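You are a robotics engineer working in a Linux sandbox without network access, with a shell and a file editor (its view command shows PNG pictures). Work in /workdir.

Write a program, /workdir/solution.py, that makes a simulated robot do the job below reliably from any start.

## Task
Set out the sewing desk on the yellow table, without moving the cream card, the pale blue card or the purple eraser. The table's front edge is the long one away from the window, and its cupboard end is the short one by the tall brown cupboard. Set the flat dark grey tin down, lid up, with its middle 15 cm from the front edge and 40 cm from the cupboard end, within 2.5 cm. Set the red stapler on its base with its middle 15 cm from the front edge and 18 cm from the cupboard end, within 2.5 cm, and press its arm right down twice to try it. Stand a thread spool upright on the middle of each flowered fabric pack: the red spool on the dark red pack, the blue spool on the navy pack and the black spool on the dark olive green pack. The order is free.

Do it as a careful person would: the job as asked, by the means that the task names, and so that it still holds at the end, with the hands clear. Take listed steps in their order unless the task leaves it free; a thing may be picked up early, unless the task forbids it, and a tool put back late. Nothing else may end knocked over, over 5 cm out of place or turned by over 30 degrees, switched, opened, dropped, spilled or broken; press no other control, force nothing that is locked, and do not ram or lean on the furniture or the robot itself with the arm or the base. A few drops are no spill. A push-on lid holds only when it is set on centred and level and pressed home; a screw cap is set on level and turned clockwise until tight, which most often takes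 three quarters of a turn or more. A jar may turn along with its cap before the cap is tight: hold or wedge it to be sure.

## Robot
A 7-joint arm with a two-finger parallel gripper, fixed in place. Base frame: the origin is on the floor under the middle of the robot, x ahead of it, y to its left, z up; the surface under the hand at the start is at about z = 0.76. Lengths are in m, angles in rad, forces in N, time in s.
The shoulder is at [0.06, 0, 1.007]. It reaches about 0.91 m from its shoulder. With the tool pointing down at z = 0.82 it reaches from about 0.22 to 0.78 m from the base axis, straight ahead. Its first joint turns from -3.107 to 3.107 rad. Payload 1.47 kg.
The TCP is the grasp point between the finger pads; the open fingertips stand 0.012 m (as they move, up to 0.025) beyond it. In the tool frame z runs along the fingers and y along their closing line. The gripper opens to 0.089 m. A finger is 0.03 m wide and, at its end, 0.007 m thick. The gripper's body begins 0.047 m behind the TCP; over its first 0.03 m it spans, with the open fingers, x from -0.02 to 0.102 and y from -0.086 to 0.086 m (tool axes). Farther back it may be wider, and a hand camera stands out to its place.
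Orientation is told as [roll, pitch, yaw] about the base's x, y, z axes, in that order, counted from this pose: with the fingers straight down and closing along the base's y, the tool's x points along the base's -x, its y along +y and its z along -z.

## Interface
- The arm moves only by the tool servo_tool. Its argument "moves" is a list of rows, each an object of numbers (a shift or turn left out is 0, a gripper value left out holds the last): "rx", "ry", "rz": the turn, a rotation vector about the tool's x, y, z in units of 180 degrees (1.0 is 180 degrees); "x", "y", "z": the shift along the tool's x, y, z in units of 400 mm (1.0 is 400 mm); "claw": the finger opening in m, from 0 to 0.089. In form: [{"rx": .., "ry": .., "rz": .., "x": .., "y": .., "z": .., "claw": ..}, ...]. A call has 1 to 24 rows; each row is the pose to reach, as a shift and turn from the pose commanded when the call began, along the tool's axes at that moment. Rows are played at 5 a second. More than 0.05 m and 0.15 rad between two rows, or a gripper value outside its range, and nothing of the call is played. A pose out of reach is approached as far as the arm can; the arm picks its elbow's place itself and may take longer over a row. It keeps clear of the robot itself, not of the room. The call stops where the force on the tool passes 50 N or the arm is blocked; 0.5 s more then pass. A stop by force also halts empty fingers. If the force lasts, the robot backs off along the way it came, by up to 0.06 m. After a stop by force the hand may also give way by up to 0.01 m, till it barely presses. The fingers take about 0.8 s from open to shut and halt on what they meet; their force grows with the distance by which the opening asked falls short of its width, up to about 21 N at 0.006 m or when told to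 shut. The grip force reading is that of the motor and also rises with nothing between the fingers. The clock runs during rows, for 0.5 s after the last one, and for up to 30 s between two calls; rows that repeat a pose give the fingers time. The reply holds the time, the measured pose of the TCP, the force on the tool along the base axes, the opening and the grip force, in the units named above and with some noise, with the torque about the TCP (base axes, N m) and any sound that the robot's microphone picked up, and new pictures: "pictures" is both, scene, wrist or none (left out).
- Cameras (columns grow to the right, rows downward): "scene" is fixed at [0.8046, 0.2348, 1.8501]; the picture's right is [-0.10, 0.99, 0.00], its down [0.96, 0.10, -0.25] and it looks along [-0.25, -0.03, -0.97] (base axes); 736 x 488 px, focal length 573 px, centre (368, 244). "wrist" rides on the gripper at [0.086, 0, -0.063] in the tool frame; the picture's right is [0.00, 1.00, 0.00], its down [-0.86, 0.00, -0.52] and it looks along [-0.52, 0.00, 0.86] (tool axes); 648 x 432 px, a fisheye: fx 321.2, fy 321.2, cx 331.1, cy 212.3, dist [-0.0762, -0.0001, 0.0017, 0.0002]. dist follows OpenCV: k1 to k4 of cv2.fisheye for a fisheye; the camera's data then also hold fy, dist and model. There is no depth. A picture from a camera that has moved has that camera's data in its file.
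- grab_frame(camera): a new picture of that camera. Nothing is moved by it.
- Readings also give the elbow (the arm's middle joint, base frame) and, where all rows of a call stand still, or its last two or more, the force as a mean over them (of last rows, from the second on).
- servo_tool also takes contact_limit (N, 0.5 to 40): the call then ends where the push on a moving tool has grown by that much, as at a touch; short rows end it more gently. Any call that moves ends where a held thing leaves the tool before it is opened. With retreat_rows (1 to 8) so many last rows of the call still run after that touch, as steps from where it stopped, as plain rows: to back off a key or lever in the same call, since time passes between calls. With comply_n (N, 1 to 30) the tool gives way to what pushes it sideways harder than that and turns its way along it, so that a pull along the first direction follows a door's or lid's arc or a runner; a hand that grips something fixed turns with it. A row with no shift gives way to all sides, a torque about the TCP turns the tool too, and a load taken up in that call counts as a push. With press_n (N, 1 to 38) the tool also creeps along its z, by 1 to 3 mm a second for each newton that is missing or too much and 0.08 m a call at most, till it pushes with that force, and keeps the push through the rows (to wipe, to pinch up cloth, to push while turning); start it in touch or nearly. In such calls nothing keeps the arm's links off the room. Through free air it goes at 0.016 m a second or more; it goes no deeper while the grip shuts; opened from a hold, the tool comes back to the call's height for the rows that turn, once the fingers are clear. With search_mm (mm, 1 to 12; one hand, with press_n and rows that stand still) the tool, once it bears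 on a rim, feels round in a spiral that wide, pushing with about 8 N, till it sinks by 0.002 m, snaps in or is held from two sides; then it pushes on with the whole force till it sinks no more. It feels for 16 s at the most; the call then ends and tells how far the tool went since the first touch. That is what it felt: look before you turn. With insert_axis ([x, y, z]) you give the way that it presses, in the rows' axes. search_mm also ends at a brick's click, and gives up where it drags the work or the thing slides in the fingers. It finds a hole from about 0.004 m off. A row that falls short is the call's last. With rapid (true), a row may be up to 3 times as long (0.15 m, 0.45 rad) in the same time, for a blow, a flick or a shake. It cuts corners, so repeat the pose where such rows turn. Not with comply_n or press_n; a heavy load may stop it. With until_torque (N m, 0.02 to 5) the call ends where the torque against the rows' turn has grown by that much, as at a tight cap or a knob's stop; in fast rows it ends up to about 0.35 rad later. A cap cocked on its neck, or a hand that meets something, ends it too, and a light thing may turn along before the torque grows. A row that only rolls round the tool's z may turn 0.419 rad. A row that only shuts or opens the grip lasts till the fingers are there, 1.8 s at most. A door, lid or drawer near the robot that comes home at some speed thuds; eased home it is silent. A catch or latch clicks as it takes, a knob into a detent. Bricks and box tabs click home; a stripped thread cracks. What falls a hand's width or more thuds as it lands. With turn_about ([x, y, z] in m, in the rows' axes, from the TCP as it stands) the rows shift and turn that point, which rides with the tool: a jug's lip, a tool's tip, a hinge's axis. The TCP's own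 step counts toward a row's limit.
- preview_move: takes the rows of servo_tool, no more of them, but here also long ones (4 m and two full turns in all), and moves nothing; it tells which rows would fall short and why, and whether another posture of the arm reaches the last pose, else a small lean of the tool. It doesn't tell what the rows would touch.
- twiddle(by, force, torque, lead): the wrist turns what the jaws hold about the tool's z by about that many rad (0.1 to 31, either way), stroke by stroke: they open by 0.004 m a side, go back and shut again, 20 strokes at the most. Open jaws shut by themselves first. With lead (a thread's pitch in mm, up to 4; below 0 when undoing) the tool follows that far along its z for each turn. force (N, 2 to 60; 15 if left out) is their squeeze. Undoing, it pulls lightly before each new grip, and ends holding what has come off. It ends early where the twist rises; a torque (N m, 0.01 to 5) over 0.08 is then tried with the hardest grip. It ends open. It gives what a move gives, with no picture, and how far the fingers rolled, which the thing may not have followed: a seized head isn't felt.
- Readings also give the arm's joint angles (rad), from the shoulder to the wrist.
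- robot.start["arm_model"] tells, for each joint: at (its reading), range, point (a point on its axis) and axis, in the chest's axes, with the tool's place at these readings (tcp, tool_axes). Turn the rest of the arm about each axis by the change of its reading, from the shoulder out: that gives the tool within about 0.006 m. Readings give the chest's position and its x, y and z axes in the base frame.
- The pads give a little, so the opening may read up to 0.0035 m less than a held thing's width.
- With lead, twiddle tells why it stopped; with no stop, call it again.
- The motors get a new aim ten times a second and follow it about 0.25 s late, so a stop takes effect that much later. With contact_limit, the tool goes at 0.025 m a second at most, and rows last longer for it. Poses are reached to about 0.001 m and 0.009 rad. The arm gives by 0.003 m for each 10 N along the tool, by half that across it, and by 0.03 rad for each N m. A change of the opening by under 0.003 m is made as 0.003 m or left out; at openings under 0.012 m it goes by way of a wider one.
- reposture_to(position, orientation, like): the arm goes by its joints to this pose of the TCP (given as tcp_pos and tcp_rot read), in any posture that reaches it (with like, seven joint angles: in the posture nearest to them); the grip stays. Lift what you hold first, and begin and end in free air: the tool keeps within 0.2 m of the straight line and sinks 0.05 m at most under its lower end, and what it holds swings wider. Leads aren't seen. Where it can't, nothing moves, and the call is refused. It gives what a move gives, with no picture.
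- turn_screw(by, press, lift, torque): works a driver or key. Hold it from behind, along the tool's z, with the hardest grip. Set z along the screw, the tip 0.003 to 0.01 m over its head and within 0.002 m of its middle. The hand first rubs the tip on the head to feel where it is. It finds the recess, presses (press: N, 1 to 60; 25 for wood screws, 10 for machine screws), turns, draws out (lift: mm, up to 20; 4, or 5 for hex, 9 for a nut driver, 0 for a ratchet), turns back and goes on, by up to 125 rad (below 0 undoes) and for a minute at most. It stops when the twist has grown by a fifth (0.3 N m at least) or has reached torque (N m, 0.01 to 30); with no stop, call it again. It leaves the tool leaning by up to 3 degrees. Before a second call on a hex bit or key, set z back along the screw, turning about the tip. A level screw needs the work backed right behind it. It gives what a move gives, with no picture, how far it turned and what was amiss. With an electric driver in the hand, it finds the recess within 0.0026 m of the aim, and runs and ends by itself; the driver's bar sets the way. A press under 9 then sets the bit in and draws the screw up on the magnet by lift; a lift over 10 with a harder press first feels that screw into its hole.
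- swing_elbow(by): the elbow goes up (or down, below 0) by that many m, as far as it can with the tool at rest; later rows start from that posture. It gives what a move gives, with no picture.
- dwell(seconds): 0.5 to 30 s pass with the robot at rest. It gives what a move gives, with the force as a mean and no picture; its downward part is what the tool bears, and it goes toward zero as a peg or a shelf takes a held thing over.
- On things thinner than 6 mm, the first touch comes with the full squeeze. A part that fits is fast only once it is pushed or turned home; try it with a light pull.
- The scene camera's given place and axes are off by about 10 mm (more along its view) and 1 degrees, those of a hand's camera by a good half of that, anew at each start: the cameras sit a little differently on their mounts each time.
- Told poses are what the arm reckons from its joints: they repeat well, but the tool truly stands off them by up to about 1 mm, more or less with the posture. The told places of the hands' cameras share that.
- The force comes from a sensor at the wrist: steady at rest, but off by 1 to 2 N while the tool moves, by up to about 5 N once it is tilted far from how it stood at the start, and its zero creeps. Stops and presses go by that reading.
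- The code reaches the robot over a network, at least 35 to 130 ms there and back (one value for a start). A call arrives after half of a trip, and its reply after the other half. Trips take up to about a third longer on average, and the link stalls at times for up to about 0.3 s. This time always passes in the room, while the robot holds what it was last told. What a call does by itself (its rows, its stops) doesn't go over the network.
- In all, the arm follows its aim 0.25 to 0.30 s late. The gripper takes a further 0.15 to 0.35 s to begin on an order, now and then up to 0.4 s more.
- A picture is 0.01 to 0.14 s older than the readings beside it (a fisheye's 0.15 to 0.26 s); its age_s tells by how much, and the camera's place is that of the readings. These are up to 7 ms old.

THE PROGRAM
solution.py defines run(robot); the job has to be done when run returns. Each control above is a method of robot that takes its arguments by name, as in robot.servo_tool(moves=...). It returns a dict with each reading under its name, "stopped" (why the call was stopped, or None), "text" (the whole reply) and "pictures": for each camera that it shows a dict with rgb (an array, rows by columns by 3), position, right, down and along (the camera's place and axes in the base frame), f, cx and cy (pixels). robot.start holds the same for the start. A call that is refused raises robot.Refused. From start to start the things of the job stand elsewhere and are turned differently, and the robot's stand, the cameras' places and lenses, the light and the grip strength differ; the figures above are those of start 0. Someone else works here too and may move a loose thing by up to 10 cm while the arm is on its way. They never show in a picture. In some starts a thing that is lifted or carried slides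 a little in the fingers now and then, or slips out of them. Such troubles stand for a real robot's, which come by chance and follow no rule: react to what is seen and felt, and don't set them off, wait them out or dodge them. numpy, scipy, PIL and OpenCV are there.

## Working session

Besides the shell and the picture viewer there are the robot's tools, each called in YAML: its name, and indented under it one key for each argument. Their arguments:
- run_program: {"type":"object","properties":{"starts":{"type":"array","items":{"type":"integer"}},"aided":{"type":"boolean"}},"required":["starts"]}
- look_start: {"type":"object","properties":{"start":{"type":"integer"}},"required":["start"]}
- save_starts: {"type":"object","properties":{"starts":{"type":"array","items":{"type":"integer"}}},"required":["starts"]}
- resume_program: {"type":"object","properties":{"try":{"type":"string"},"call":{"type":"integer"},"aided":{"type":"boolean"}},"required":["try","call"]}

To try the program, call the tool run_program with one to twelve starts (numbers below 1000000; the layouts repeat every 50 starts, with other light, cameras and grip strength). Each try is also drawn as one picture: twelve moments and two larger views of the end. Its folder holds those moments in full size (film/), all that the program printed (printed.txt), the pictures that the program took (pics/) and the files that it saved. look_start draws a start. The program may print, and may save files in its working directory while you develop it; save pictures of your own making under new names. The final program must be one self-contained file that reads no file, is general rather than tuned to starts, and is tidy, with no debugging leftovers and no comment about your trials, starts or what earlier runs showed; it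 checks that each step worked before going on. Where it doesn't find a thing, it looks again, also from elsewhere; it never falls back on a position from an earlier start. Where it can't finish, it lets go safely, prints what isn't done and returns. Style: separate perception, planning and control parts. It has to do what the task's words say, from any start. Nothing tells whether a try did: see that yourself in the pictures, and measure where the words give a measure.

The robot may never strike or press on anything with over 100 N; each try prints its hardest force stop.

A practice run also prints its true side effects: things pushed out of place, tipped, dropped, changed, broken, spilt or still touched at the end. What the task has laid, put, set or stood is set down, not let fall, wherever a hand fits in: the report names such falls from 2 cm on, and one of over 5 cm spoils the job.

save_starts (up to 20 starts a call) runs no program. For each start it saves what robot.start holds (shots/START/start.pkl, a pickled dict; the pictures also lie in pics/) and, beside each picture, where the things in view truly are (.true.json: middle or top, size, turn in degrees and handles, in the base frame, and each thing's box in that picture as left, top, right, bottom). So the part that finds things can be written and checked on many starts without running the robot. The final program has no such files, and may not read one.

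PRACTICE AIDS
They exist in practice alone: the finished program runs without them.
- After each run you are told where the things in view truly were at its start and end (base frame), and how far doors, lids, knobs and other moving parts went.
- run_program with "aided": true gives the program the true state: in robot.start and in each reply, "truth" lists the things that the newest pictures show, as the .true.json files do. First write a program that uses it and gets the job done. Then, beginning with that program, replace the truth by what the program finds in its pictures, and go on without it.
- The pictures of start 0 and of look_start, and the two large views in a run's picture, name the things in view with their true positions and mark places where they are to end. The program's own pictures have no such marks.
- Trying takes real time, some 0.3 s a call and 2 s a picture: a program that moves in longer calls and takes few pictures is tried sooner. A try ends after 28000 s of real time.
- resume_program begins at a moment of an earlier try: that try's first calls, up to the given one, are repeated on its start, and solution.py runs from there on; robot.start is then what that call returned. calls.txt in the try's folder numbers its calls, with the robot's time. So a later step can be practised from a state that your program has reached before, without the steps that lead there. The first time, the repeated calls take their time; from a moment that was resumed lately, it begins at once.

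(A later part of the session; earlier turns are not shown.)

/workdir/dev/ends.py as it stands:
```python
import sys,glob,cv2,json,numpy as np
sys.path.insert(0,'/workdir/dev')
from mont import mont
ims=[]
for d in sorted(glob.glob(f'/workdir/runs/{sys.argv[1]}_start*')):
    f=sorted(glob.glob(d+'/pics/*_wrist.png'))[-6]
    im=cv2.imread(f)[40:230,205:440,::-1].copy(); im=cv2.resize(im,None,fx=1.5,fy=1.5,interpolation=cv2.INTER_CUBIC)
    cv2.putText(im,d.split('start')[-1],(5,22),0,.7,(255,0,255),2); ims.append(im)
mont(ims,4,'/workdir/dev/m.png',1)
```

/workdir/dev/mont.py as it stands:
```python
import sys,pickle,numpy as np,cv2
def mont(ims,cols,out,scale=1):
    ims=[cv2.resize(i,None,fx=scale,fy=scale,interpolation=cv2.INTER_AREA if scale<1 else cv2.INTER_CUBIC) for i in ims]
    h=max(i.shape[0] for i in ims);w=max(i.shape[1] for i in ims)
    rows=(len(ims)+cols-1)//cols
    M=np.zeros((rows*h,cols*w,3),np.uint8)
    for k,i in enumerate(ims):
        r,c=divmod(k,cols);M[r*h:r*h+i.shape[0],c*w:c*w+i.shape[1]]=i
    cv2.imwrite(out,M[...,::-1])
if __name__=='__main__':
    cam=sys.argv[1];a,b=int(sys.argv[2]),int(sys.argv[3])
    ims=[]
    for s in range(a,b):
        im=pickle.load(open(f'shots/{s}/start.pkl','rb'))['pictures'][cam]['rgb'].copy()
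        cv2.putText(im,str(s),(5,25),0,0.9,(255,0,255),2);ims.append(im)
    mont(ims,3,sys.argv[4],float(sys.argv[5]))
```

run_program:
  starts: [3088,3030,3066,3021,3144,3003,3017,3024,3040,3020,3106,3158]

```text
start 3088: the program ran to its end; ended at 352 s after 210 calls; force stops 0; side effects: none; picture: runs/030_start3088/film.png
truly, at the start (base frame, m): button tin middle [0.689, -0.061, 0.771], turned -100.0 degrees; yellow table top [0.686, 0.12, 0.76], turned -135.0 degrees; stapler middle [0.436, -0.134, 0.776], turned -115.0 degrees; stapler arm middle [0.436, -0.135, 0.801], turned to -0.0 degrees (shut 0.0, open 9.0); thread spool middle [0.349, -0.346, 0.781], turned -5.0 degrees; red fabric pack middle [0.523, -0.502, 0.766], turned -117.0 degrees; thread spool middle [0.615, -0.223, 0.781], turned 1.0 degrees; navy fabric pack middle [0.491, -0.375, 0.773], turned -130.0 degrees; thread spool middle [0.846, -0.241, 0.781], turned 62.0 degrees; olive fabric pack middle [0.659, -0.423, 0.766], turned -113.0 degrees; cream gift card middle [0.509, 0.031, 0.76], turned 18.0 degrees; blue gift card middle [0.729, 0.193, 0.76], turned 33.0 degrees; eraser middle [0.201, -0.287, 0.766], turned -152.0 degrees; dream catcher kit middle [0.315, -0.547, 0.86], turned -135.0 degrees; colouring kit middle [0.375, -0.563, 0.891], turned -136.0 degrees; scratch art kit middle [0.329, -0.567, 0.867], turned -136.0 degrees
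truly, at the end (base frame, m): yellow table top [0.686, 0.12, 0.76], turned -135.0 degrees; stapler middle [0.195, -0.357, 0.776], turned 165.0 degrees; stapler arm middle [0.194, -0.357, 0.801], turned to -0.0 degrees (shut 0.0, open 9.0); thread spool middle [0.524, -0.502, 0.794], turned -65.0 degrees; red fabric pack middle [0.523, -0.502, 0.766], turned -117.0 degrees; thread spool middle [0.493, -0.373, 0.801], turned -33.0 degrees; navy fabric pack middle [0.492, -0.375, 0.773], turned -130.0 degrees; thread spool middle [0.66, -0.423, 0.794], turned 47.0 degrees; olive fabric pack middle [0.659, -0.423, 0.766], turned -113.0 degrees; cream gift card middle [0.509, 0.031, 0.76], turned 18.0 degrees; blue gift card middle [0.729, 0.193, 0.76], turned 33.0 degrees; eraser middle [0.201, -0.287, 0.766], turned -152.0 degrees; button tin lid middle [0.35, -0.198, 0.788], turned to -0.0 degrees (shut 0.0, open 110.0)
truly, parts that move: stapler arm turns from 0 (shut) to 9 (open) degrees: -0 at the start, -0 to 9 on the way, -0 at the end; button tin lid turns from 0 (shut) to 110 (open) degrees: -0 at the start, -0 to 0.8 on the way, -0 at the end; kitchen scale tare button slides from 0 (shut) to 2 (open) mm: -0 at the start, -0 to -0 on the way, -0 at the end
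The sewing desk is set out.

start 3030: the program ran to its end; ended at 346 s after 191 calls; force stops 0; side effects: none; picture: runs/030_start3030/film.png
truly, at the start (base frame, m): button tin middle [0.429, 0.097, 0.771], turned -55.0 degrees; yellow table top [0.35, 0.27, 0.76], turned -90.0 degrees; stapler middle [0.287, -0.176, 0.776], turned -70.0 degrees; stapler arm middle [0.287, -0.177, 0.801], turned to -0.0 degrees (shut 0.0, open 9.0); thread spool middle [0.45, -0.31, 0.781], turned -90.0 degrees; red fabric pack middle [0.675, -0.285, 0.766], turned -72.0 degrees; thread spool middle [0.57, -0.002, 0.781], turned 61.0 degrees; navy fabric pack middle [0.563, -0.218, 0.773], turned -85.0 degrees; thread spool middle [0.775, 0.08, 0.781], turned 91.0 degrees; olive fabric pack middle [0.715, -0.134, 0.766], turned -68.0 degrees; cream gift card middle [0.25, 0.045, 0.76], turned -54.0 degrees; blue gift card middle [0.35, 0.262, 0.76], turned -178.0 degrees; eraser middle [0.21, -0.489, 0.766], turned -131.0 degrees; button tin lid middle [0.429, 0.097, 0.788], turned to -0.0 degrees (shut 0.0, open 110.0); pink sewing kit middle [0.677, 0.004, 0.764], turned -90.0 degrees
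truly, at the end (base frame, m): yellow table top [0.35, 0.27, 0.76], turned -90.0 degrees; stapler middle [0.342, -0.409, 0.776], turned -30.0 degrees; stapler arm middle [0.343, -0.41, 0.801], turned to -0.0 degrees (shut 0.0, open 9.0); thread spool middle [0.676, -0.283, 0.794], turned -150.0 degrees; red fabric pack middle [0.675, -0.285, 0.766], turned -72.0 degrees; thread spool middle [0.561, -0.216, 0.801], turned 30.0 degrees; navy fabric pack middle [0.563, -0.218, 0.773], turned -85.0 degrees; thread spool middle [0.716, -0.133, 0.794], turned 92.0 degrees; olive fabric pack middle [0.715, -0.134, 0.766], turned -68.0 degrees; cream gift card middle [0.25, 0.045, 0.76], turned -54.0 degrees; blue gift card middle [0.35, 0.262, 0.76], turned -178.0 degrees; eraser middle [0.21, -0.489, 0.766], turned -131.0 degrees; button tin lid middle [0.34, -0.187, 0.789], turned to 0.0 degrees (shut 0.0, open 110.0)
truly, parts that move: stapler arm turns from 0 (shut) to 9 (open) degrees: -0 at the start, -0 to 9 on the way, -0 at the end; button tin lid turns from 0 (shut) to 110 (open) degrees: -0 at the start, -0 to 1.2 on the way, 0 at the end; kitchen scale tare button slides from 0 (shut) to 2 (open) mm: -0 at the start, -0 to -0 on the way, -0 at the end
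The sewing desk is set out.

start 3066: the program ran to its end; ended at 439 s after 258 calls; force stops 0; side effects: none; picture: runs/030_start3066/film.png
truly, at the start (base frame, m): button tin middle [0.42, 0.298, 0.771], turned -55.0 degrees; yellow table top [0.35, 0.37, 0.76], turned -90.0 degrees; stapler middle [0.471, 0.097, 0.776], turned -70.0 degrees; stapler arm middle [0.472, 0.096, 0.801], turned to -0.0 degrees (shut 0.0, open 9.0); thread spool middle [0.442, -0.185, 0.781], turned -11.0 degrees; red fabric pack middle [0.675, -0.185, 0.766], turned -72.0 degrees; thread spool middle [0.552, 0.071, 0.781], turned -93.0 degrees; navy fabric pack middle [0.563, -0.118, 0.773], turned -85.0 degrees; thread spool middle [0.716, 0.253, 0.781], turned -100.0 degrees; olive fabric pack middle [0.715, -0.034, 0.766], turned -68.0 degrees; cream gift card middle [0.238, 0.083, 0.76], turned -103.0 degrees; blue gift card middle [0.331, 0.562, 0.76], turned -18.0 degrees; eraser middle [0.443, -0.342, 0.766], turned -104.0 degrees; pink sewing kit middle [0.677, 0.104, 0.764], turned -90.0 degrees; button tin lid middle [0.42, 0.298, 0.788], turned to -0.0 degrees (shut 0.0, open 110.0); colouring kit middle [0.613, -0.334, 0.891], turned -91.0 degrees
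truly, at the end (base frame, m): button tin middle [0.339, -0.087, 0.771], turned -30.0 degrees; yellow table top [0.35, 0.37, 0.76], turned -90.0 degrees; stapler middle [0.338, -0.311, 0.776], turned -15.0 degrees; stapler arm middle [0.339, -0.312, 0.801], turned to -0.0 degrees (shut 0.0, open 9.0); thread spool middle [0.674, -0.185, 0.794], turned 63.0 degrees; red fabric pack middle [0.675, -0.185, 0.766], turned -72.0 degrees; thread spool middle [0.563, -0.118, 0.801], turned -113.0 degrees; navy fabric pack middle [0.563, -0.118, 0.773], turned -85.0 degrees; thread spool middle [0.716, -0.034, 0.794], turned -115.0 degrees; olive fabric pack middle [0.715, -0.034, 0.766], turned -68.0 degrees; cream gift card middle [0.238, 0.083, 0.76], turned -103.0 degrees; blue gift card middle [0.331, 0.562, 0.76], turned -18.0 degrees; eraser middle [0.443, -0.342, 0.766], turned -104.0 degrees; button tin lid middle [0.339, -0.087, 0.789], turned to 0.1 degrees (shut 0.0, open 110.0)
truly, parts that move: stapler arm turns from 0 (shut) to 9 (open) degrees: -0 at the start, -0 to 9 on the way, -0 at the end; button tin lid turns from 0 (shut) to 110 (open) degrees: -0 at the start, -0 to 1 on the way, 0.1 at the end; kitchen scale tare button slides from 0 (shut) to 2 (open) mm: -0 at the start, -0 to -0 on the way, -0 at the end
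Looking again: the fingers met nothing to press
The sewing desk is set out.

start 3021: the program ran to its end; ended at 342 s after 201 calls; force stops 0; side effects: none; picture: runs/030_start3021/film.png
truly, at the start (base frame, m): yellow table top [0.35, 0.27, 0.76], turned -90.0 degrees; stapler middle [0.305, -0.184, 0.776], turned -70.0 degrees; stapler arm middle [0.305, -0.185, 0.801], turned to -0.0 degrees (shut 0.0, open 9.0); thread spool middle [0.486, -0.387, 0.781], turned -129.0 degrees; red fabric pack middle [0.675, -0.285, 0.766], turned -72.0 degrees; thread spool middle [0.528, -0.011, 0.781], turned -114.0 degrees; navy fabric pack middle [0.563, -0.218, 0.773], turned -85.0 degrees; thread spool middle [0.786, 0.106, 0.781], turned -94.0 degrees; olive fabric pack middle [0.715, -0.134, 0.766], turned -68.0 degrees; cream gift card middle [0.281, 0.042, 0.76], turned 52.0 degrees; blue gift card middle [0.275, 0.421, 0.76], turned 9.0 degrees; eraser middle [0.347, -0.463, 0.766], turned 153.0 degrees; button tin lid middle [0.29, 0.186, 0.788], turned to -0.0 degrees (shut 0.0, open 110.0); weighing bowl middle [0.535, 0.38, 0.783], turned -90.0 degrees; bead mug middle [0.67, 0.31, 0.807], turned -90.0 degrees; pink sewing kit middle [0.677, 0.004, 0.764], turned -90.0 degrees
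truly, at the end (base frame, m): yellow table top [0.35, 0.27, 0.76], turned -90.0 degrees; stapler middle [0.351, -0.397, 0.776], turned -45.0 degrees; stapler arm middle [0.352, -0.398, 0.801], turned to -0.0 degrees (shut 0.0, open 9.0); thread spool middle [0.675, -0.285, 0.794], turned -178.0 degrees; red fabric pack middle [0.675, -0.285, 0.766], turned -72.0 degrees; thread spool middle [0.562, -0.217, 0.801], turned -132.0 degrees; navy fabric pack middle [0.563, -0.218, 0.773], turned -85.0 degrees; thread spool middle [0.716, -0.134, 0.794], turned -94.0 degrees; olive fabric pack middle [0.715, -0.134, 0.766], turned -68.0 degrees; cream gift card middle [0.281, 0.042, 0.76], turned 52.0 degrees; blue gift card middle [0.275, 0.421, 0.76], turned 9.0 degrees; eraser middle [0.347, -0.463, 0.766], turned 153.0 degrees; button tin lid middle [0.342, -0.189, 0.788], turned to -0.0 degrees (shut 0.0, open 110.0)
truly, parts that move: stapler arm turns from 0 (shut) to 9 (open) degrees: -0 at the start, -0 to 9 on the way, -0 at the end; button tin lid turns from 0 (shut) to 110 (open) degrees: -0 at the start, -0 to 10.6 on the way, -0 at the end; kitchen scale tare button slides from 0 (shut) to 2 (open) mm: -0 at the start, -0 to -0 on the way, -0 at the end
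The sewing desk is set out.

start 3144: the program ran to its end; ended at 345 s after 200 calls; force stops 0; side effects: none; picture: runs/030_start3144/film.png
truly, at the start (base frame, m): button tin middle [0.398, 0.105, 0.771], turned -55.0 degrees; yellow table top [0.35, 0.27, 0.76], turned -90.0 degrees; stapler middle [0.378, -0.218, 0.776], turned -70.0 degrees; stapler arm middle [0.378, -0.219, 0.801], turned to -0.0 degrees (shut 0.0, open 9.0); thread spool middle [0.469, -0.331, 0.781], turned -119.0 degrees; red fabric pack middle [0.675, -0.285, 0.766], turned -72.0 degrees; thread spool middle [0.562, -0.029, 0.781], turned 102.0 degrees; navy fabric pack middle [0.563, -0.218, 0.773], turned -85.0 degrees; thread spool middle [0.765, 0.149, 0.781], turned -22.0 degrees; olive fabric pack middle [0.715, -0.134, 0.766], turned -68.0 degrees; cream gift card middle [0.246, 0.219, 0.76], turned 67.0 degrees; blue gift card middle [0.34, 0.358, 0.76], turned -54.0 degrees; eraser middle [0.258, -0.358, 0.766], turned -25.0 degrees; button tin lid middle [0.398, 0.105, 0.788], turned to -0.0 degrees (shut 0.0, open 110.0); weighing bowl middle [0.535, 0.38, 0.783], turned -90.0 degrees; bead mug middle [0.67, 0.31, 0.807], turned -90.0 degrees
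truly, at the end (base frame, m): yellow table top [0.35, 0.27, 0.76], turned -90.0 degrees; stapler middle [0.342, -0.411, 0.776], turned 15.0 degrees; stapler arm middle [0.343, -0.41, 0.801], turned to -0.0 degrees (shut 0.0, open 9.0); thread spool middle [0.677, -0.286, 0.794], turned -44.0 degrees; red fabric pack middle [0.675, -0.285, 0.766], turned -72.0 degrees; thread spool middle [0.562, -0.217, 0.801], turned 83.0 degrees; navy fabric pack middle [0.563, -0.218, 0.773], turned -85.0 degrees; thread spool middle [0.717, -0.134, 0.794], turned -37.0 degrees; olive fabric pack middle [0.715, -0.134, 0.766], turned -68.0 degrees; cream gift card middle [0.246, 0.219, 0.76], turned 67.0 degrees; blue gift card middle [0.34, 0.358, 0.76], turned -54.0 degrees; eraser middle [0.258, -0.358, 0.766], turned -25.0 degrees; button tin lid middle [0.342, -0.188, 0.788], turned to -0.0 degrees (shut 0.0, open 110.0)
truly, parts that move: stapler arm turns from 0 (shut) to 9 (open) degrees: -0 at the start, -0 to 9 on the way, -0 at the end; button tin lid turns from 0 (shut) to 110 (open) degrees: -0 at the start, -0 to 1.1 on the way, -0 at the end; kitchen scale tare button slides from 0 (shut) to 2 (open) mm: -0 at the start, -0 to -0 on the way, -0 at the end
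The sewing desk is set out.

start 3003: the program ran to its end; ended at 444 s after 265 calls; force stops 0; side effects: none; picture: runs/030_start3003/film.png
truly, at the start (base frame, m): button tin middle [0.506, 0.392, 0.771], turned -55.0 degrees; yellow table top [0.45, 0.52, 0.76], turned -90.0 degrees; stapler middle [0.409, 0.165, 0.776], turned -70.0 degrees; stapler arm middle [0.41, 0.164, 0.801], turned to -0.0 degrees (shut 0.0, open 9.0); thread spool middle [0.54, -0.023, 0.781], turned 82.0 degrees; red fabric pack middle [0.775, -0.035, 0.766], turned -72.0 degrees; thread spool middle [0.663, 0.265, 0.781], turned 67.0 degrees; navy fabric pack middle [0.663, 0.032, 0.773], turned -85.0 degrees; thread spool middle [0.675, 0.353, 0.781], turned 151.0 degrees; olive fabric pack middle [0.815, 0.116, 0.766], turned -68.0 degrees; cream gift card middle [0.344, 0.322, 0.76], turned 12.0 degrees; blue gift card middle [0.464, 0.531, 0.76], turned 102.0 degrees; eraser middle [0.375, -0.13, 0.766], turned -61.0 degrees; dream catcher kit middle [0.659, -0.214, 0.86], turned -90.0 degrees; colouring kit middle [0.713, -0.184, 0.891], turned -91.0 degrees; scratch art kit middle [0.684, -0.218, 0.867], turned -91.0 degrees
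truly, at the end (base frame, m): button tin middle [0.437, 0.057, 0.771], turned -165.0 degrees; yellow table top [0.45, 0.52, 0.76], turned -90.0 degrees; stapler middle [0.442, -0.166, 0.776], turned -135.0 degrees; stapler arm middle [0.441, -0.167, 0.801], turned to -0.0 degrees (shut 0.0, open 9.0); thread spool middle [0.775, -0.034, 0.794], turned 52.0 degrees; red fabric pack middle [0.775, -0.035, 0.766], turned -72.0 degrees; thread spool middle [0.662, 0.036, 0.801], turned 35.0 degrees; navy fabric pack middle [0.663, 0.032, 0.773], turned -85.0 degrees; thread spool middle [0.816, 0.117, 0.794], turned 135.0 degrees; olive fabric pack middle [0.815, 0.116, 0.766], turned -68.0 degrees; cream gift card middle [0.344, 0.322, 0.76], turned 12.0 degrees; blue gift card middle [0.464, 0.531, 0.76], turned 102.0 degrees; eraser middle [0.375, -0.13, 0.766], turned -61.0 degrees; button tin lid middle [0.437, 0.057, 0.788], turned to -0.0 degrees (shut 0.0, open 110.0)
truly, parts that move: stapler arm turns from 0 (shut) to 9 (open) degrees: -0 at the start, -0 to 9 on the way, -0 at the end; button tin lid turns from 0 (shut) to 110 (open) degrees: -0 at the start, -0 to 0.9 on the way, -0 at the end; kitchen scale tare button slides from 0 (shut) to 2 (open) mm: -0 at the start, -0 to -0 on the way, -0 at the end
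Looking again: the fingers met nothing to press
The sewing desk is set out.

start 3017: the program ran to its end; ended at 328 s after 194 calls; force stops 0; side effects: none; picture: runs/030_start3017/film.png
truly, at the start (base frame, m): button tin middle [0.47, 0.187, 0.771], turned -55.0 degrees; yellow table top [0.45, 0.52, 0.76], turned -90.0 degrees; stapler middle [0.436, 0.025, 0.776], turned -70.0 degrees; stapler arm middle [0.436, 0.024, 0.801], turned to -0.0 degrees (shut 0.0, open 9.0); thread spool middle [0.55, -0.06, 0.781], turned -90.0 degrees; red fabric pack middle [0.775, -0.035, 0.766], turned -72.0 degrees; thread spool middle [0.597, 0.183, 0.781], turned 14.0 degrees; navy fabric pack middle [0.663, 0.032, 0.773], turned -85.0 degrees; thread spool middle [0.682, 0.387, 0.781], turned 20.0 degrees; olive fabric pack middle [0.815, 0.116, 0.766], turned -68.0 degrees; cream gift card middle [0.406, 0.428, 0.76], turned 6.0 degrees; blue gift card middle [0.446, 0.553, 0.76], turned 19.0 degrees; eraser middle [0.56, -0.17, 0.766], turned -31.0 degrees; dream catcher kit middle [0.659, -0.214, 0.86], turned -90.0 degrees; colouring kit middle [0.713, -0.184, 0.891], turned -91.0 degrees; scratch art kit middle [0.684, -0.218, 0.867], turned -91.0 degrees
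truly, at the end (base frame, m): button tin middle [0.441, 0.061, 0.771], turned 0.0 degrees; yellow table top [0.45, 0.52, 0.76], turned -90.0 degrees; stapler middle [0.44, -0.16, 0.776], turned -46.0 degrees; stapler arm middle [0.441, -0.161, 0.801], turned to -0.0 degrees (shut 0.0, open 9.0); thread spool middle [0.776, -0.036, 0.794], turned -179.0 degrees; red fabric pack middle [0.775, -0.035, 0.766], turned -72.0 degrees; thread spool middle [0.663, 0.033, 0.801], turned -3.0 degrees; navy fabric pack middle [0.663, 0.032, 0.773], turned -85.0 degrees; thread spool middle [0.817, 0.116, 0.794], turned 5.0 degrees; olive fabric pack middle [0.815, 0.116, 0.766], turned -68.0 degrees; cream gift card middle [0.406, 0.428, 0.76], turned 6.0 degrees; blue gift card middle [0.446, 0.553, 0.76], turned 19.0 degrees; eraser middle [0.56, -0.17, 0.766], turned -31.0 degrees; button tin lid middle [0.441, 0.061, 0.788], turned to -0.0 degrees (shut 0.0, open 110.0)
truly, parts that move: stapler arm turns from 0 (shut) to 9 (open) degrees: -0 at the start, -0 to 9 on the way, -0 at the end; kitchen scale tare button slides from 0 (shut) to 2 (open) mm: -0 at the start, -0 to -0 on the way, -0 at the end; button tin lid turns from 0 (shut) to 110 (open) degrees: -0 at the start, -0 to 1.3 on the way, -0 at the end
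The sewing desk is set out.

start 3024: the program ran to its end; ended at 335 s after 195 calls; force stops 0; side effects: none; picture: runs/030_start3024/film.png
truly, at the start (base frame, m): button tin middle [0.584, 0.473, 0.771], turned -55.0 degrees; yellow table top [0.45, 0.52, 0.76], turned -90.0 degrees; stapler middle [0.481, 0.153, 0.776], turned -70.0 degrees; stapler arm middle [0.482, 0.152, 0.801], turned to -0.0 degrees (shut 0.0, open 9.0); thread spool middle [0.59, -0.117, 0.781], turned -101.0 degrees; red fabric pack middle [0.775, -0.035, 0.766], turned -72.0 degrees; thread spool middle [0.675, 0.25, 0.781], turned -103.0 degrees; navy fabric pack middle [0.663, 0.032, 0.773], turned -85.0 degrees; thread spool middle [0.793, 0.343, 0.781], turned 13.0 degrees; olive fabric pack middle [0.815, 0.116, 0.766], turned -68.0 degrees; cream gift card middle [0.379, 0.439, 0.76], turned -111.0 degrees; blue gift card middle [0.45, 0.627, 0.76], turned -128.0 degrees; eraser middle [0.417, -0.206, 0.766], turned 147.0 degrees; dream catcher kit middle [0.659, -0.214, 0.86], turned -90.0 degrees; colouring kit middle [0.713, -0.184, 0.891], turned -91.0 degrees; scratch art kit middle [0.684, -0.218, 0.867], turned -91.0 degrees
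truly, at the end (base frame, m): button tin middle [0.443, 0.059, 0.771], turned -120.0 degrees; yellow table top [0.45, 0.52, 0.76], turned -90.0 degrees; stapler middle [0.445, -0.155, 0.776], turned -45.0 degrees; stapler arm middle [0.446, -0.156, 0.801], turned to -0.0 degrees (shut 0.0, open 9.0); thread spool middle [0.776, -0.036, 0.794], turned -116.0 degrees; red fabric pack middle [0.775, -0.035, 0.766], turned -72.0 degrees; thread spool middle [0.663, 0.034, 0.801], turned -136.0 degrees; navy fabric pack middle [0.663, 0.032, 0.773], turned -85.0 degrees; thread spool middle [0.818, 0.116, 0.794], turned -1.0 degrees; olive fabric pack middle [0.815, 0.116, 0.766], turned -68.0 degrees; cream gift card middle [0.379, 0.439, 0.76], turned -111.0 degrees; blue gift card middle [0.45, 0.627, 0.76], turned -128.0 degrees; eraser middle [0.417, -0.206, 0.766], turned 147.0 degrees; button tin lid middle [0.443, 0.059, 0.788], turned to -0.0 degrees (shut 0.0, open 110.0)
truly, parts that move: stapler arm turns from 0 (shut) to 9 (open) degrees: -0 at the start, -0 to 9 on the way, -0 at the end; button tin lid turns from 0 (shut) to 110 (open) degrees: -0 at the start, -0 to 1.3 on the way, -0 at the end; kitchen scale tare button slides from 0 (shut) to 2 (open) mm: -0 at the start, -0 to -0 on the way, -0 at the end
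The sewing desk is set out.

start 3040: the program ran to its end; ended at 332 s after 194 calls; force stops 0; side effects: none; picture: runs/030_start3040/film.png
truly, at the start (base frame, m): button tin middle [0.548, 0.461, 0.771], turned -55.0 degrees; yellow table top [0.45, 0.57, 0.76], turned -90.0 degrees; stapler middle [0.349, 0.154, 0.776], turned -70.0 degrees; stapler arm middle [0.35, 0.153, 0.801], turned to -0.0 degrees (shut 0.0, open 9.0); thread spool middle [0.543, 0.058, 0.781], turned -18.0 degrees; red fabric pack middle [0.775, 0.015, 0.766], turned -72.0 degrees; thread spool middle [0.616, 0.269, 0.781], turned 57.0 degrees; navy fabric pack middle [0.663, 0.082, 0.773], turned -85.0 degrees; thread spool middle [0.605, 0.332, 0.781], turned 100.0 degrees; olive fabric pack middle [0.815, 0.166, 0.766], turned -68.0 degrees; cream gift card middle [0.335, 0.456, 0.76], turned 128.0 degrees; blue gift card middle [0.46, 0.761, 0.76], turned 174.0 degrees; eraser middle [0.563, -0.153, 0.766], turned 136.0 degrees; dream catcher kit middle [0.659, -0.164, 0.86], turned -90.0 degrees; colouring kit middle [0.713, -0.134, 0.891], turned -91.0 degrees; scratch art kit middle [0.684, -0.168, 0.867], turned -91.0 degrees
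truly, at the end (base frame, m): button tin middle [0.443, 0.109, 0.771], turned -120.0 degrees; yellow table top [0.45, 0.57, 0.76], turned -90.0 degrees; stapler middle [0.439, -0.11, 0.776], turned -165.0 degrees; stapler arm middle [0.438, -0.111, 0.801], turned to -0.0 degrees (shut 0.0, open 9.0); thread spool middle [0.775, 0.015, 0.794], turned -63.0 degrees; red fabric pack middle [0.775, 0.015, 0.766], turned -72.0 degrees; thread spool middle [0.662, 0.083, 0.801], turned 24.0 degrees; navy fabric pack middle [0.663, 0.082, 0.773], turned -85.0 degrees; thread spool middle [0.817, 0.167, 0.794], turned 55.0 degrees; olive fabric pack middle [0.815, 0.166, 0.766], turned -68.0 degrees; cream gift card middle [0.335, 0.456, 0.76], turned 128.0 degrees; blue gift card middle [0.46, 0.761, 0.76], turned 174.0 degrees; eraser middle [0.563, -0.153, 0.766], turned 136.0 degrees; button tin lid middle [0.443, 0.109, 0.788], turned to -0.0 degrees (shut 0.0, open 110.0)
truly, parts that move: stapler arm turns from 0 (shut) to 9 (open) degrees: -0 at the start, -0 to 9 on the way, -0 at the end; button tin lid turns from 0 (shut) to 110 (open) degrees: -0 at the start, -0 to 1 on the way, -0 at the end
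The sewing desk is set out.

start 3020: the program ran to its end; ended at 348 s after 202 calls; force stops 0; side effects: none; picture: runs/030_start3020/film.png
truly, at the start (base frame, m): button tin middle [0.499, 0.358, 0.771], turned -55.0 degrees; yellow table top [0.4, 0.47, 0.76], turned -90.0 degrees; stapler middle [0.519, 0.194, 0.776], turned -70.0 degrees; stapler arm middle [0.52, 0.193, 0.801], turned to -0.0 degrees (shut 0.0, open 9.0); thread spool middle [0.54, -0.148, 0.781], turned 4.0 degrees; red fabric pack middle [0.725, -0.085, 0.766], turned -72.0 degrees; thread spool middle [0.618, 0.166, 0.781], turned 0.0 degrees; navy fabric pack middle [0.613, -0.018, 0.773], turned -85.0 degrees; thread spool middle [0.709, 0.344, 0.781], turned -23.0 degrees; olive fabric pack middle [0.765, 0.066, 0.766], turned -68.0 degrees; cream gift card middle [0.296, 0.163, 0.76], turned 15.0 degrees; blue gift card middle [0.328, 0.413, 0.76], turned 161.0 degrees; eraser middle [0.363, -0.309, 0.766], turned -19.0 degrees; button tin lid middle [0.499, 0.358, 0.788], turned to -0.0 degrees (shut 0.0, open 110.0); pink sewing kit middle [0.727, 0.204, 0.764], turned -90.0 degrees; colouring kit middle [0.663, -0.234, 0.891], turned -91.0 degrees
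truly, at the end (base frame, m): button tin middle [0.391, 0.007, 0.771], turned -165.0 degrees; yellow table top [0.4, 0.47, 0.76], turned -90.0 degrees; stapler middle [0.387, -0.211, 0.776], turned -165.0 degrees; stapler arm middle [0.386, -0.212, 0.801], turned to -0.0 degrees (shut 0.0, open 9.0); thread spool middle [0.725, -0.086, 0.794], turned 3.0 degrees; red fabric pack middle [0.725, -0.085, 0.766], turned -72.0 degrees; thread spool middle [0.613, -0.017, 0.801], turned -15.0 degrees; navy fabric pack middle [0.613, -0.018, 0.773], turned -85.0 degrees; thread spool middle [0.767, 0.066, 0.794], turned -38.0 degrees; olive fabric pack middle [0.765, 0.066, 0.766], turned -68.0 degrees; cream gift card middle [0.296, 0.163, 0.76], turned 15.0 degrees; blue gift card middle [0.328, 0.413, 0.76], turned 161.0 degrees; eraser middle [0.363, -0.309, 0.766], turned -19.0 degrees; button tin lid middle [0.391, 0.007, 0.788], turned to -0.0 degrees (shut 0.0, open 110.0)
truly, parts that move: stapler arm turns from 0 (shut) to 9 (open) degrees: -0 at the start, -0 to 9 on the way, -0 at the end; button tin lid turns from 0 (shut) to 110 (open) degrees: -0 at the start, -0 to 1.3 on the way, -0 at the end; kitchen scale tare button slides from 0 (shut) to 2 (open) mm: -0 at the start, -0 to -0 on the way, -0 at the end
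The sewing desk is set out.

start 3106: the program ran to its end; ended at 464 s after 269 calls; force stops 0; side effects: none; picture: runs/030_start3106/film.png
truly, at the start (base frame, m): button tin middle [-0.007, 0.503, 0.771], turned -10.0 degrees; yellow table top [-0.05, 0.686, 0.76], turned -45.0 degrees; stapler middle [0.167, 0.319, 0.776], turned -25.0 degrees; stapler arm middle [0.169, 0.318, 0.801], turned to -0.0 degrees (shut 0.0, open 9.0); thread spool middle [0.521, 0.306, 0.781], turned -172.0 degrees; red fabric pack middle [0.572, 0.523, 0.766], turned -27.0 degrees; thread spool middle [0.267, 0.612, 0.781], turned 99.0 degrees; navy fabric pack middle [0.446, 0.492, 0.773], turned -40.0 degrees; thread spool middle [0.314, 0.829, 0.781], turned 131.0 degrees; olive fabric pack middle [0.493, 0.659, 0.766], turned -23.0 degrees; cream gift card middle [-0.002, 0.703, 0.76], turned -128.0 degrees; blue gift card middle [-0.109, 0.805, 0.76], turned 146.0 degrees; eraser middle [0.296, 0.144, 0.766], turned -111.0 degrees; button tin lid middle [-0.007, 0.503, 0.788], turned to -0.0 degrees (shut 0.0, open 110.0)
truly, at the end (base frame, m): button tin middle [0.27, 0.354, 0.771], turned -120.0 degrees; yellow table top [-0.05, 0.686, 0.76], turned -45.0 degrees; stapler middle [0.426, 0.204, 0.776], turned -105.0 degrees; stapler arm middle [0.425, 0.203, 0.801], turned to -0.0 degrees (shut 0.0, open 9.0); thread spool middle [0.572, 0.524, 0.794], turned -173.0 degrees; red fabric pack middle [0.572, 0.523, 0.766], turned -27.0 degrees; thread spool middle [0.443, 0.493, 0.801], turned 101.0 degrees; navy fabric pack middle [0.446, 0.492, 0.773], turned -40.0 degrees; thread spool middle [0.495, 0.66, 0.794], turned 116.0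 degrees; olive fabric pack middle [0.493, 0.659, 0.766], turned -23.0 degrees; cream gift card middle [-0.002, 0.703, 0.76], turned -128.0 degrees; blue gift card middle [-0.109, 0.805, 0.76], turned 146.0 degrees; eraser middle [0.296, 0.144, 0.766], turned -111.0 degrees; button tin lid middle [0.27, 0.354, 0.788], turned to -0.0 degrees (shut 0.0, open 110.0)
truly, parts that move: stapler arm turns from 0 (shut) to 9 (open) degrees: -0 at the start, -0 to 9 on the way, -0 at the end; button tin lid turns from 0 (shut) to 110 (open) degrees: -0 at the start, -0 to 13.6 on the way, -0 at the end; kitchen scale tare button slides from 0 (shut) to 2 (open) mm: -0 at the start, -0 to -0 on the way, -0 at the end
Looking again: it slipped out of the fingers
The sewing desk is set out.

start 3158: the program ran to its end; ended at 331 s after 197 calls; force stops 0; side effects: none; picture: runs/030_start3158/film.png
truly, at the start (base frame, m): button tin middle [0.24, 0.537, 0.771], turned -10.0 degrees; yellow table top [0.057, 0.58, 0.76], turned -45.0 degrees; stapler middle [0.279, 0.285, 0.776], turned -25.0 degrees; stapler arm middle [0.281, 0.284, 0.801], turned to -0.0 degrees (shut 0.0, open 9.0); thread spool middle [0.518, 0.25, 0.781], turned -72.0 degrees; red fabric pack middle [0.679, 0.417, 0.766], turned -27.0 degrees; thread spool middle [0.392, 0.556, 0.781], turned 10.0 degrees; navy fabric pack middle [0.552, 0.385, 0.773], turned -40.0 degrees; thread spool middle [0.383, 0.725, 0.781], turned -10.0 degrees; olive fabric pack middle [0.6, 0.553, 0.766], turned -23.0 degrees; cream gift card middle [0.071, 0.38, 0.76], turned 136.0 degrees; blue gift card middle [-0.029, 0.663, 0.76], turned 107.0 degrees; eraser middle [0.23, 0.221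, 0.766], turned 126.0 degrees; colouring kit middle [0.74, 0.268, 0.891], turned -46.0 degrees; dream catcher kit middle [0.724, 0.209, 0.86], turned -45.0 degrees; scratch art kit middle [0.743, 0.223, 0.867], turned -46.0 degrees
truly, at the end (base frame, m): yellow table top [0.057, 0.58, 0.76], turned -45.0 degrees; stapler middle [0.529, 0.092, 0.776], turned 15.0 degrees; stapler arm middle [0.531, 0.093, 0.801], turned to -0.0 degrees (shut 0.0, open 9.0); thread spool middle [0.68, 0.418, 0.794], turned -86.0 degrees; red fabric pack middle [0.679, 0.417, 0.766], turned -27.0 degrees; thread spool middle [0.551, 0.388, 0.801], turned -7.0 degrees; navy fabric pack middle [0.552, 0.385, 0.773], turned -40.0 degrees; thread spool middle [0.6, 0.555, 0.794], turned -24.0 degrees; olive fabric pack middle [0.6, 0.552, 0.766], turned -23.0 degrees; cream gift card middle [0.071, 0.38, 0.76], turned 136.0 degrees; blue gift card middle [-0.029, 0.663, 0.76], turned 107.0 degrees; eraser middle [0.23, 0.221, 0.766], turned 126.0 degrees; button tin lid middle [0.373, 0.25, 0.788], turned to -0.0 degrees (shut 0.0, open 110.0)
truly, parts that move: stapler arm turns from 0 (shut) to 9 (open) degrees: -0 at the start, -0 to 9 on the way, -0 at the end; button tin lid turns from 0 (shut) to 110 (open) degrees: -0 at the start, -0 to 1.4 on the way, -0 at the end; kitchen scale tare button slides from 0 (shut) to 2 (open) mm: -0 at the start, -0 to -0 on the way, -0 at the end
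The sewing desk is set out.
```

```bash
cd /workdir; md5sum solution.py dev/solution_final2.py; wc -l solution.py; ls runs | grep '^030'; python3 dev/ends.py 030; ls -la dev/m.png
```

```text
391c601d11fc14d66a6f38f6a433c9e6  solution.py
391c601d11fc14d66a6f38f6a433c9e6  dev/solution_final2.py
1717 solution.py
030_start3003
030_start3017
030_start3020
030_start3021
030_start3024
030_start3030
030_start3040
030_start3066
030_start3088
030_start3106
030_start3144
030_start3158
-rw-r--r-- 1 agent agent 2108179 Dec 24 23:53 dev/m.png
```

```bash
cd /workdir; for s in 3066 3003 3106; do echo "== $s"; ls runs/030_start$s; cat runs/030_start$s/printed.txt; done
```

```text
== 3066
calls.txt
film
film.png
pics
printed.txt
solution.py
Looking again: the fingers met nothing to press
The sewing desk is set out.
== 3003
calls.txt
film
film.png
pics
printed.txt
solution.py
Looking again: the fingers met nothing to press
The sewing desk is set out.
== 3106
calls.txt
film
film.png
pics
printed.txt
solution.py
Looking again: it slipped out of the fingers
The sewing desk is set out.
```

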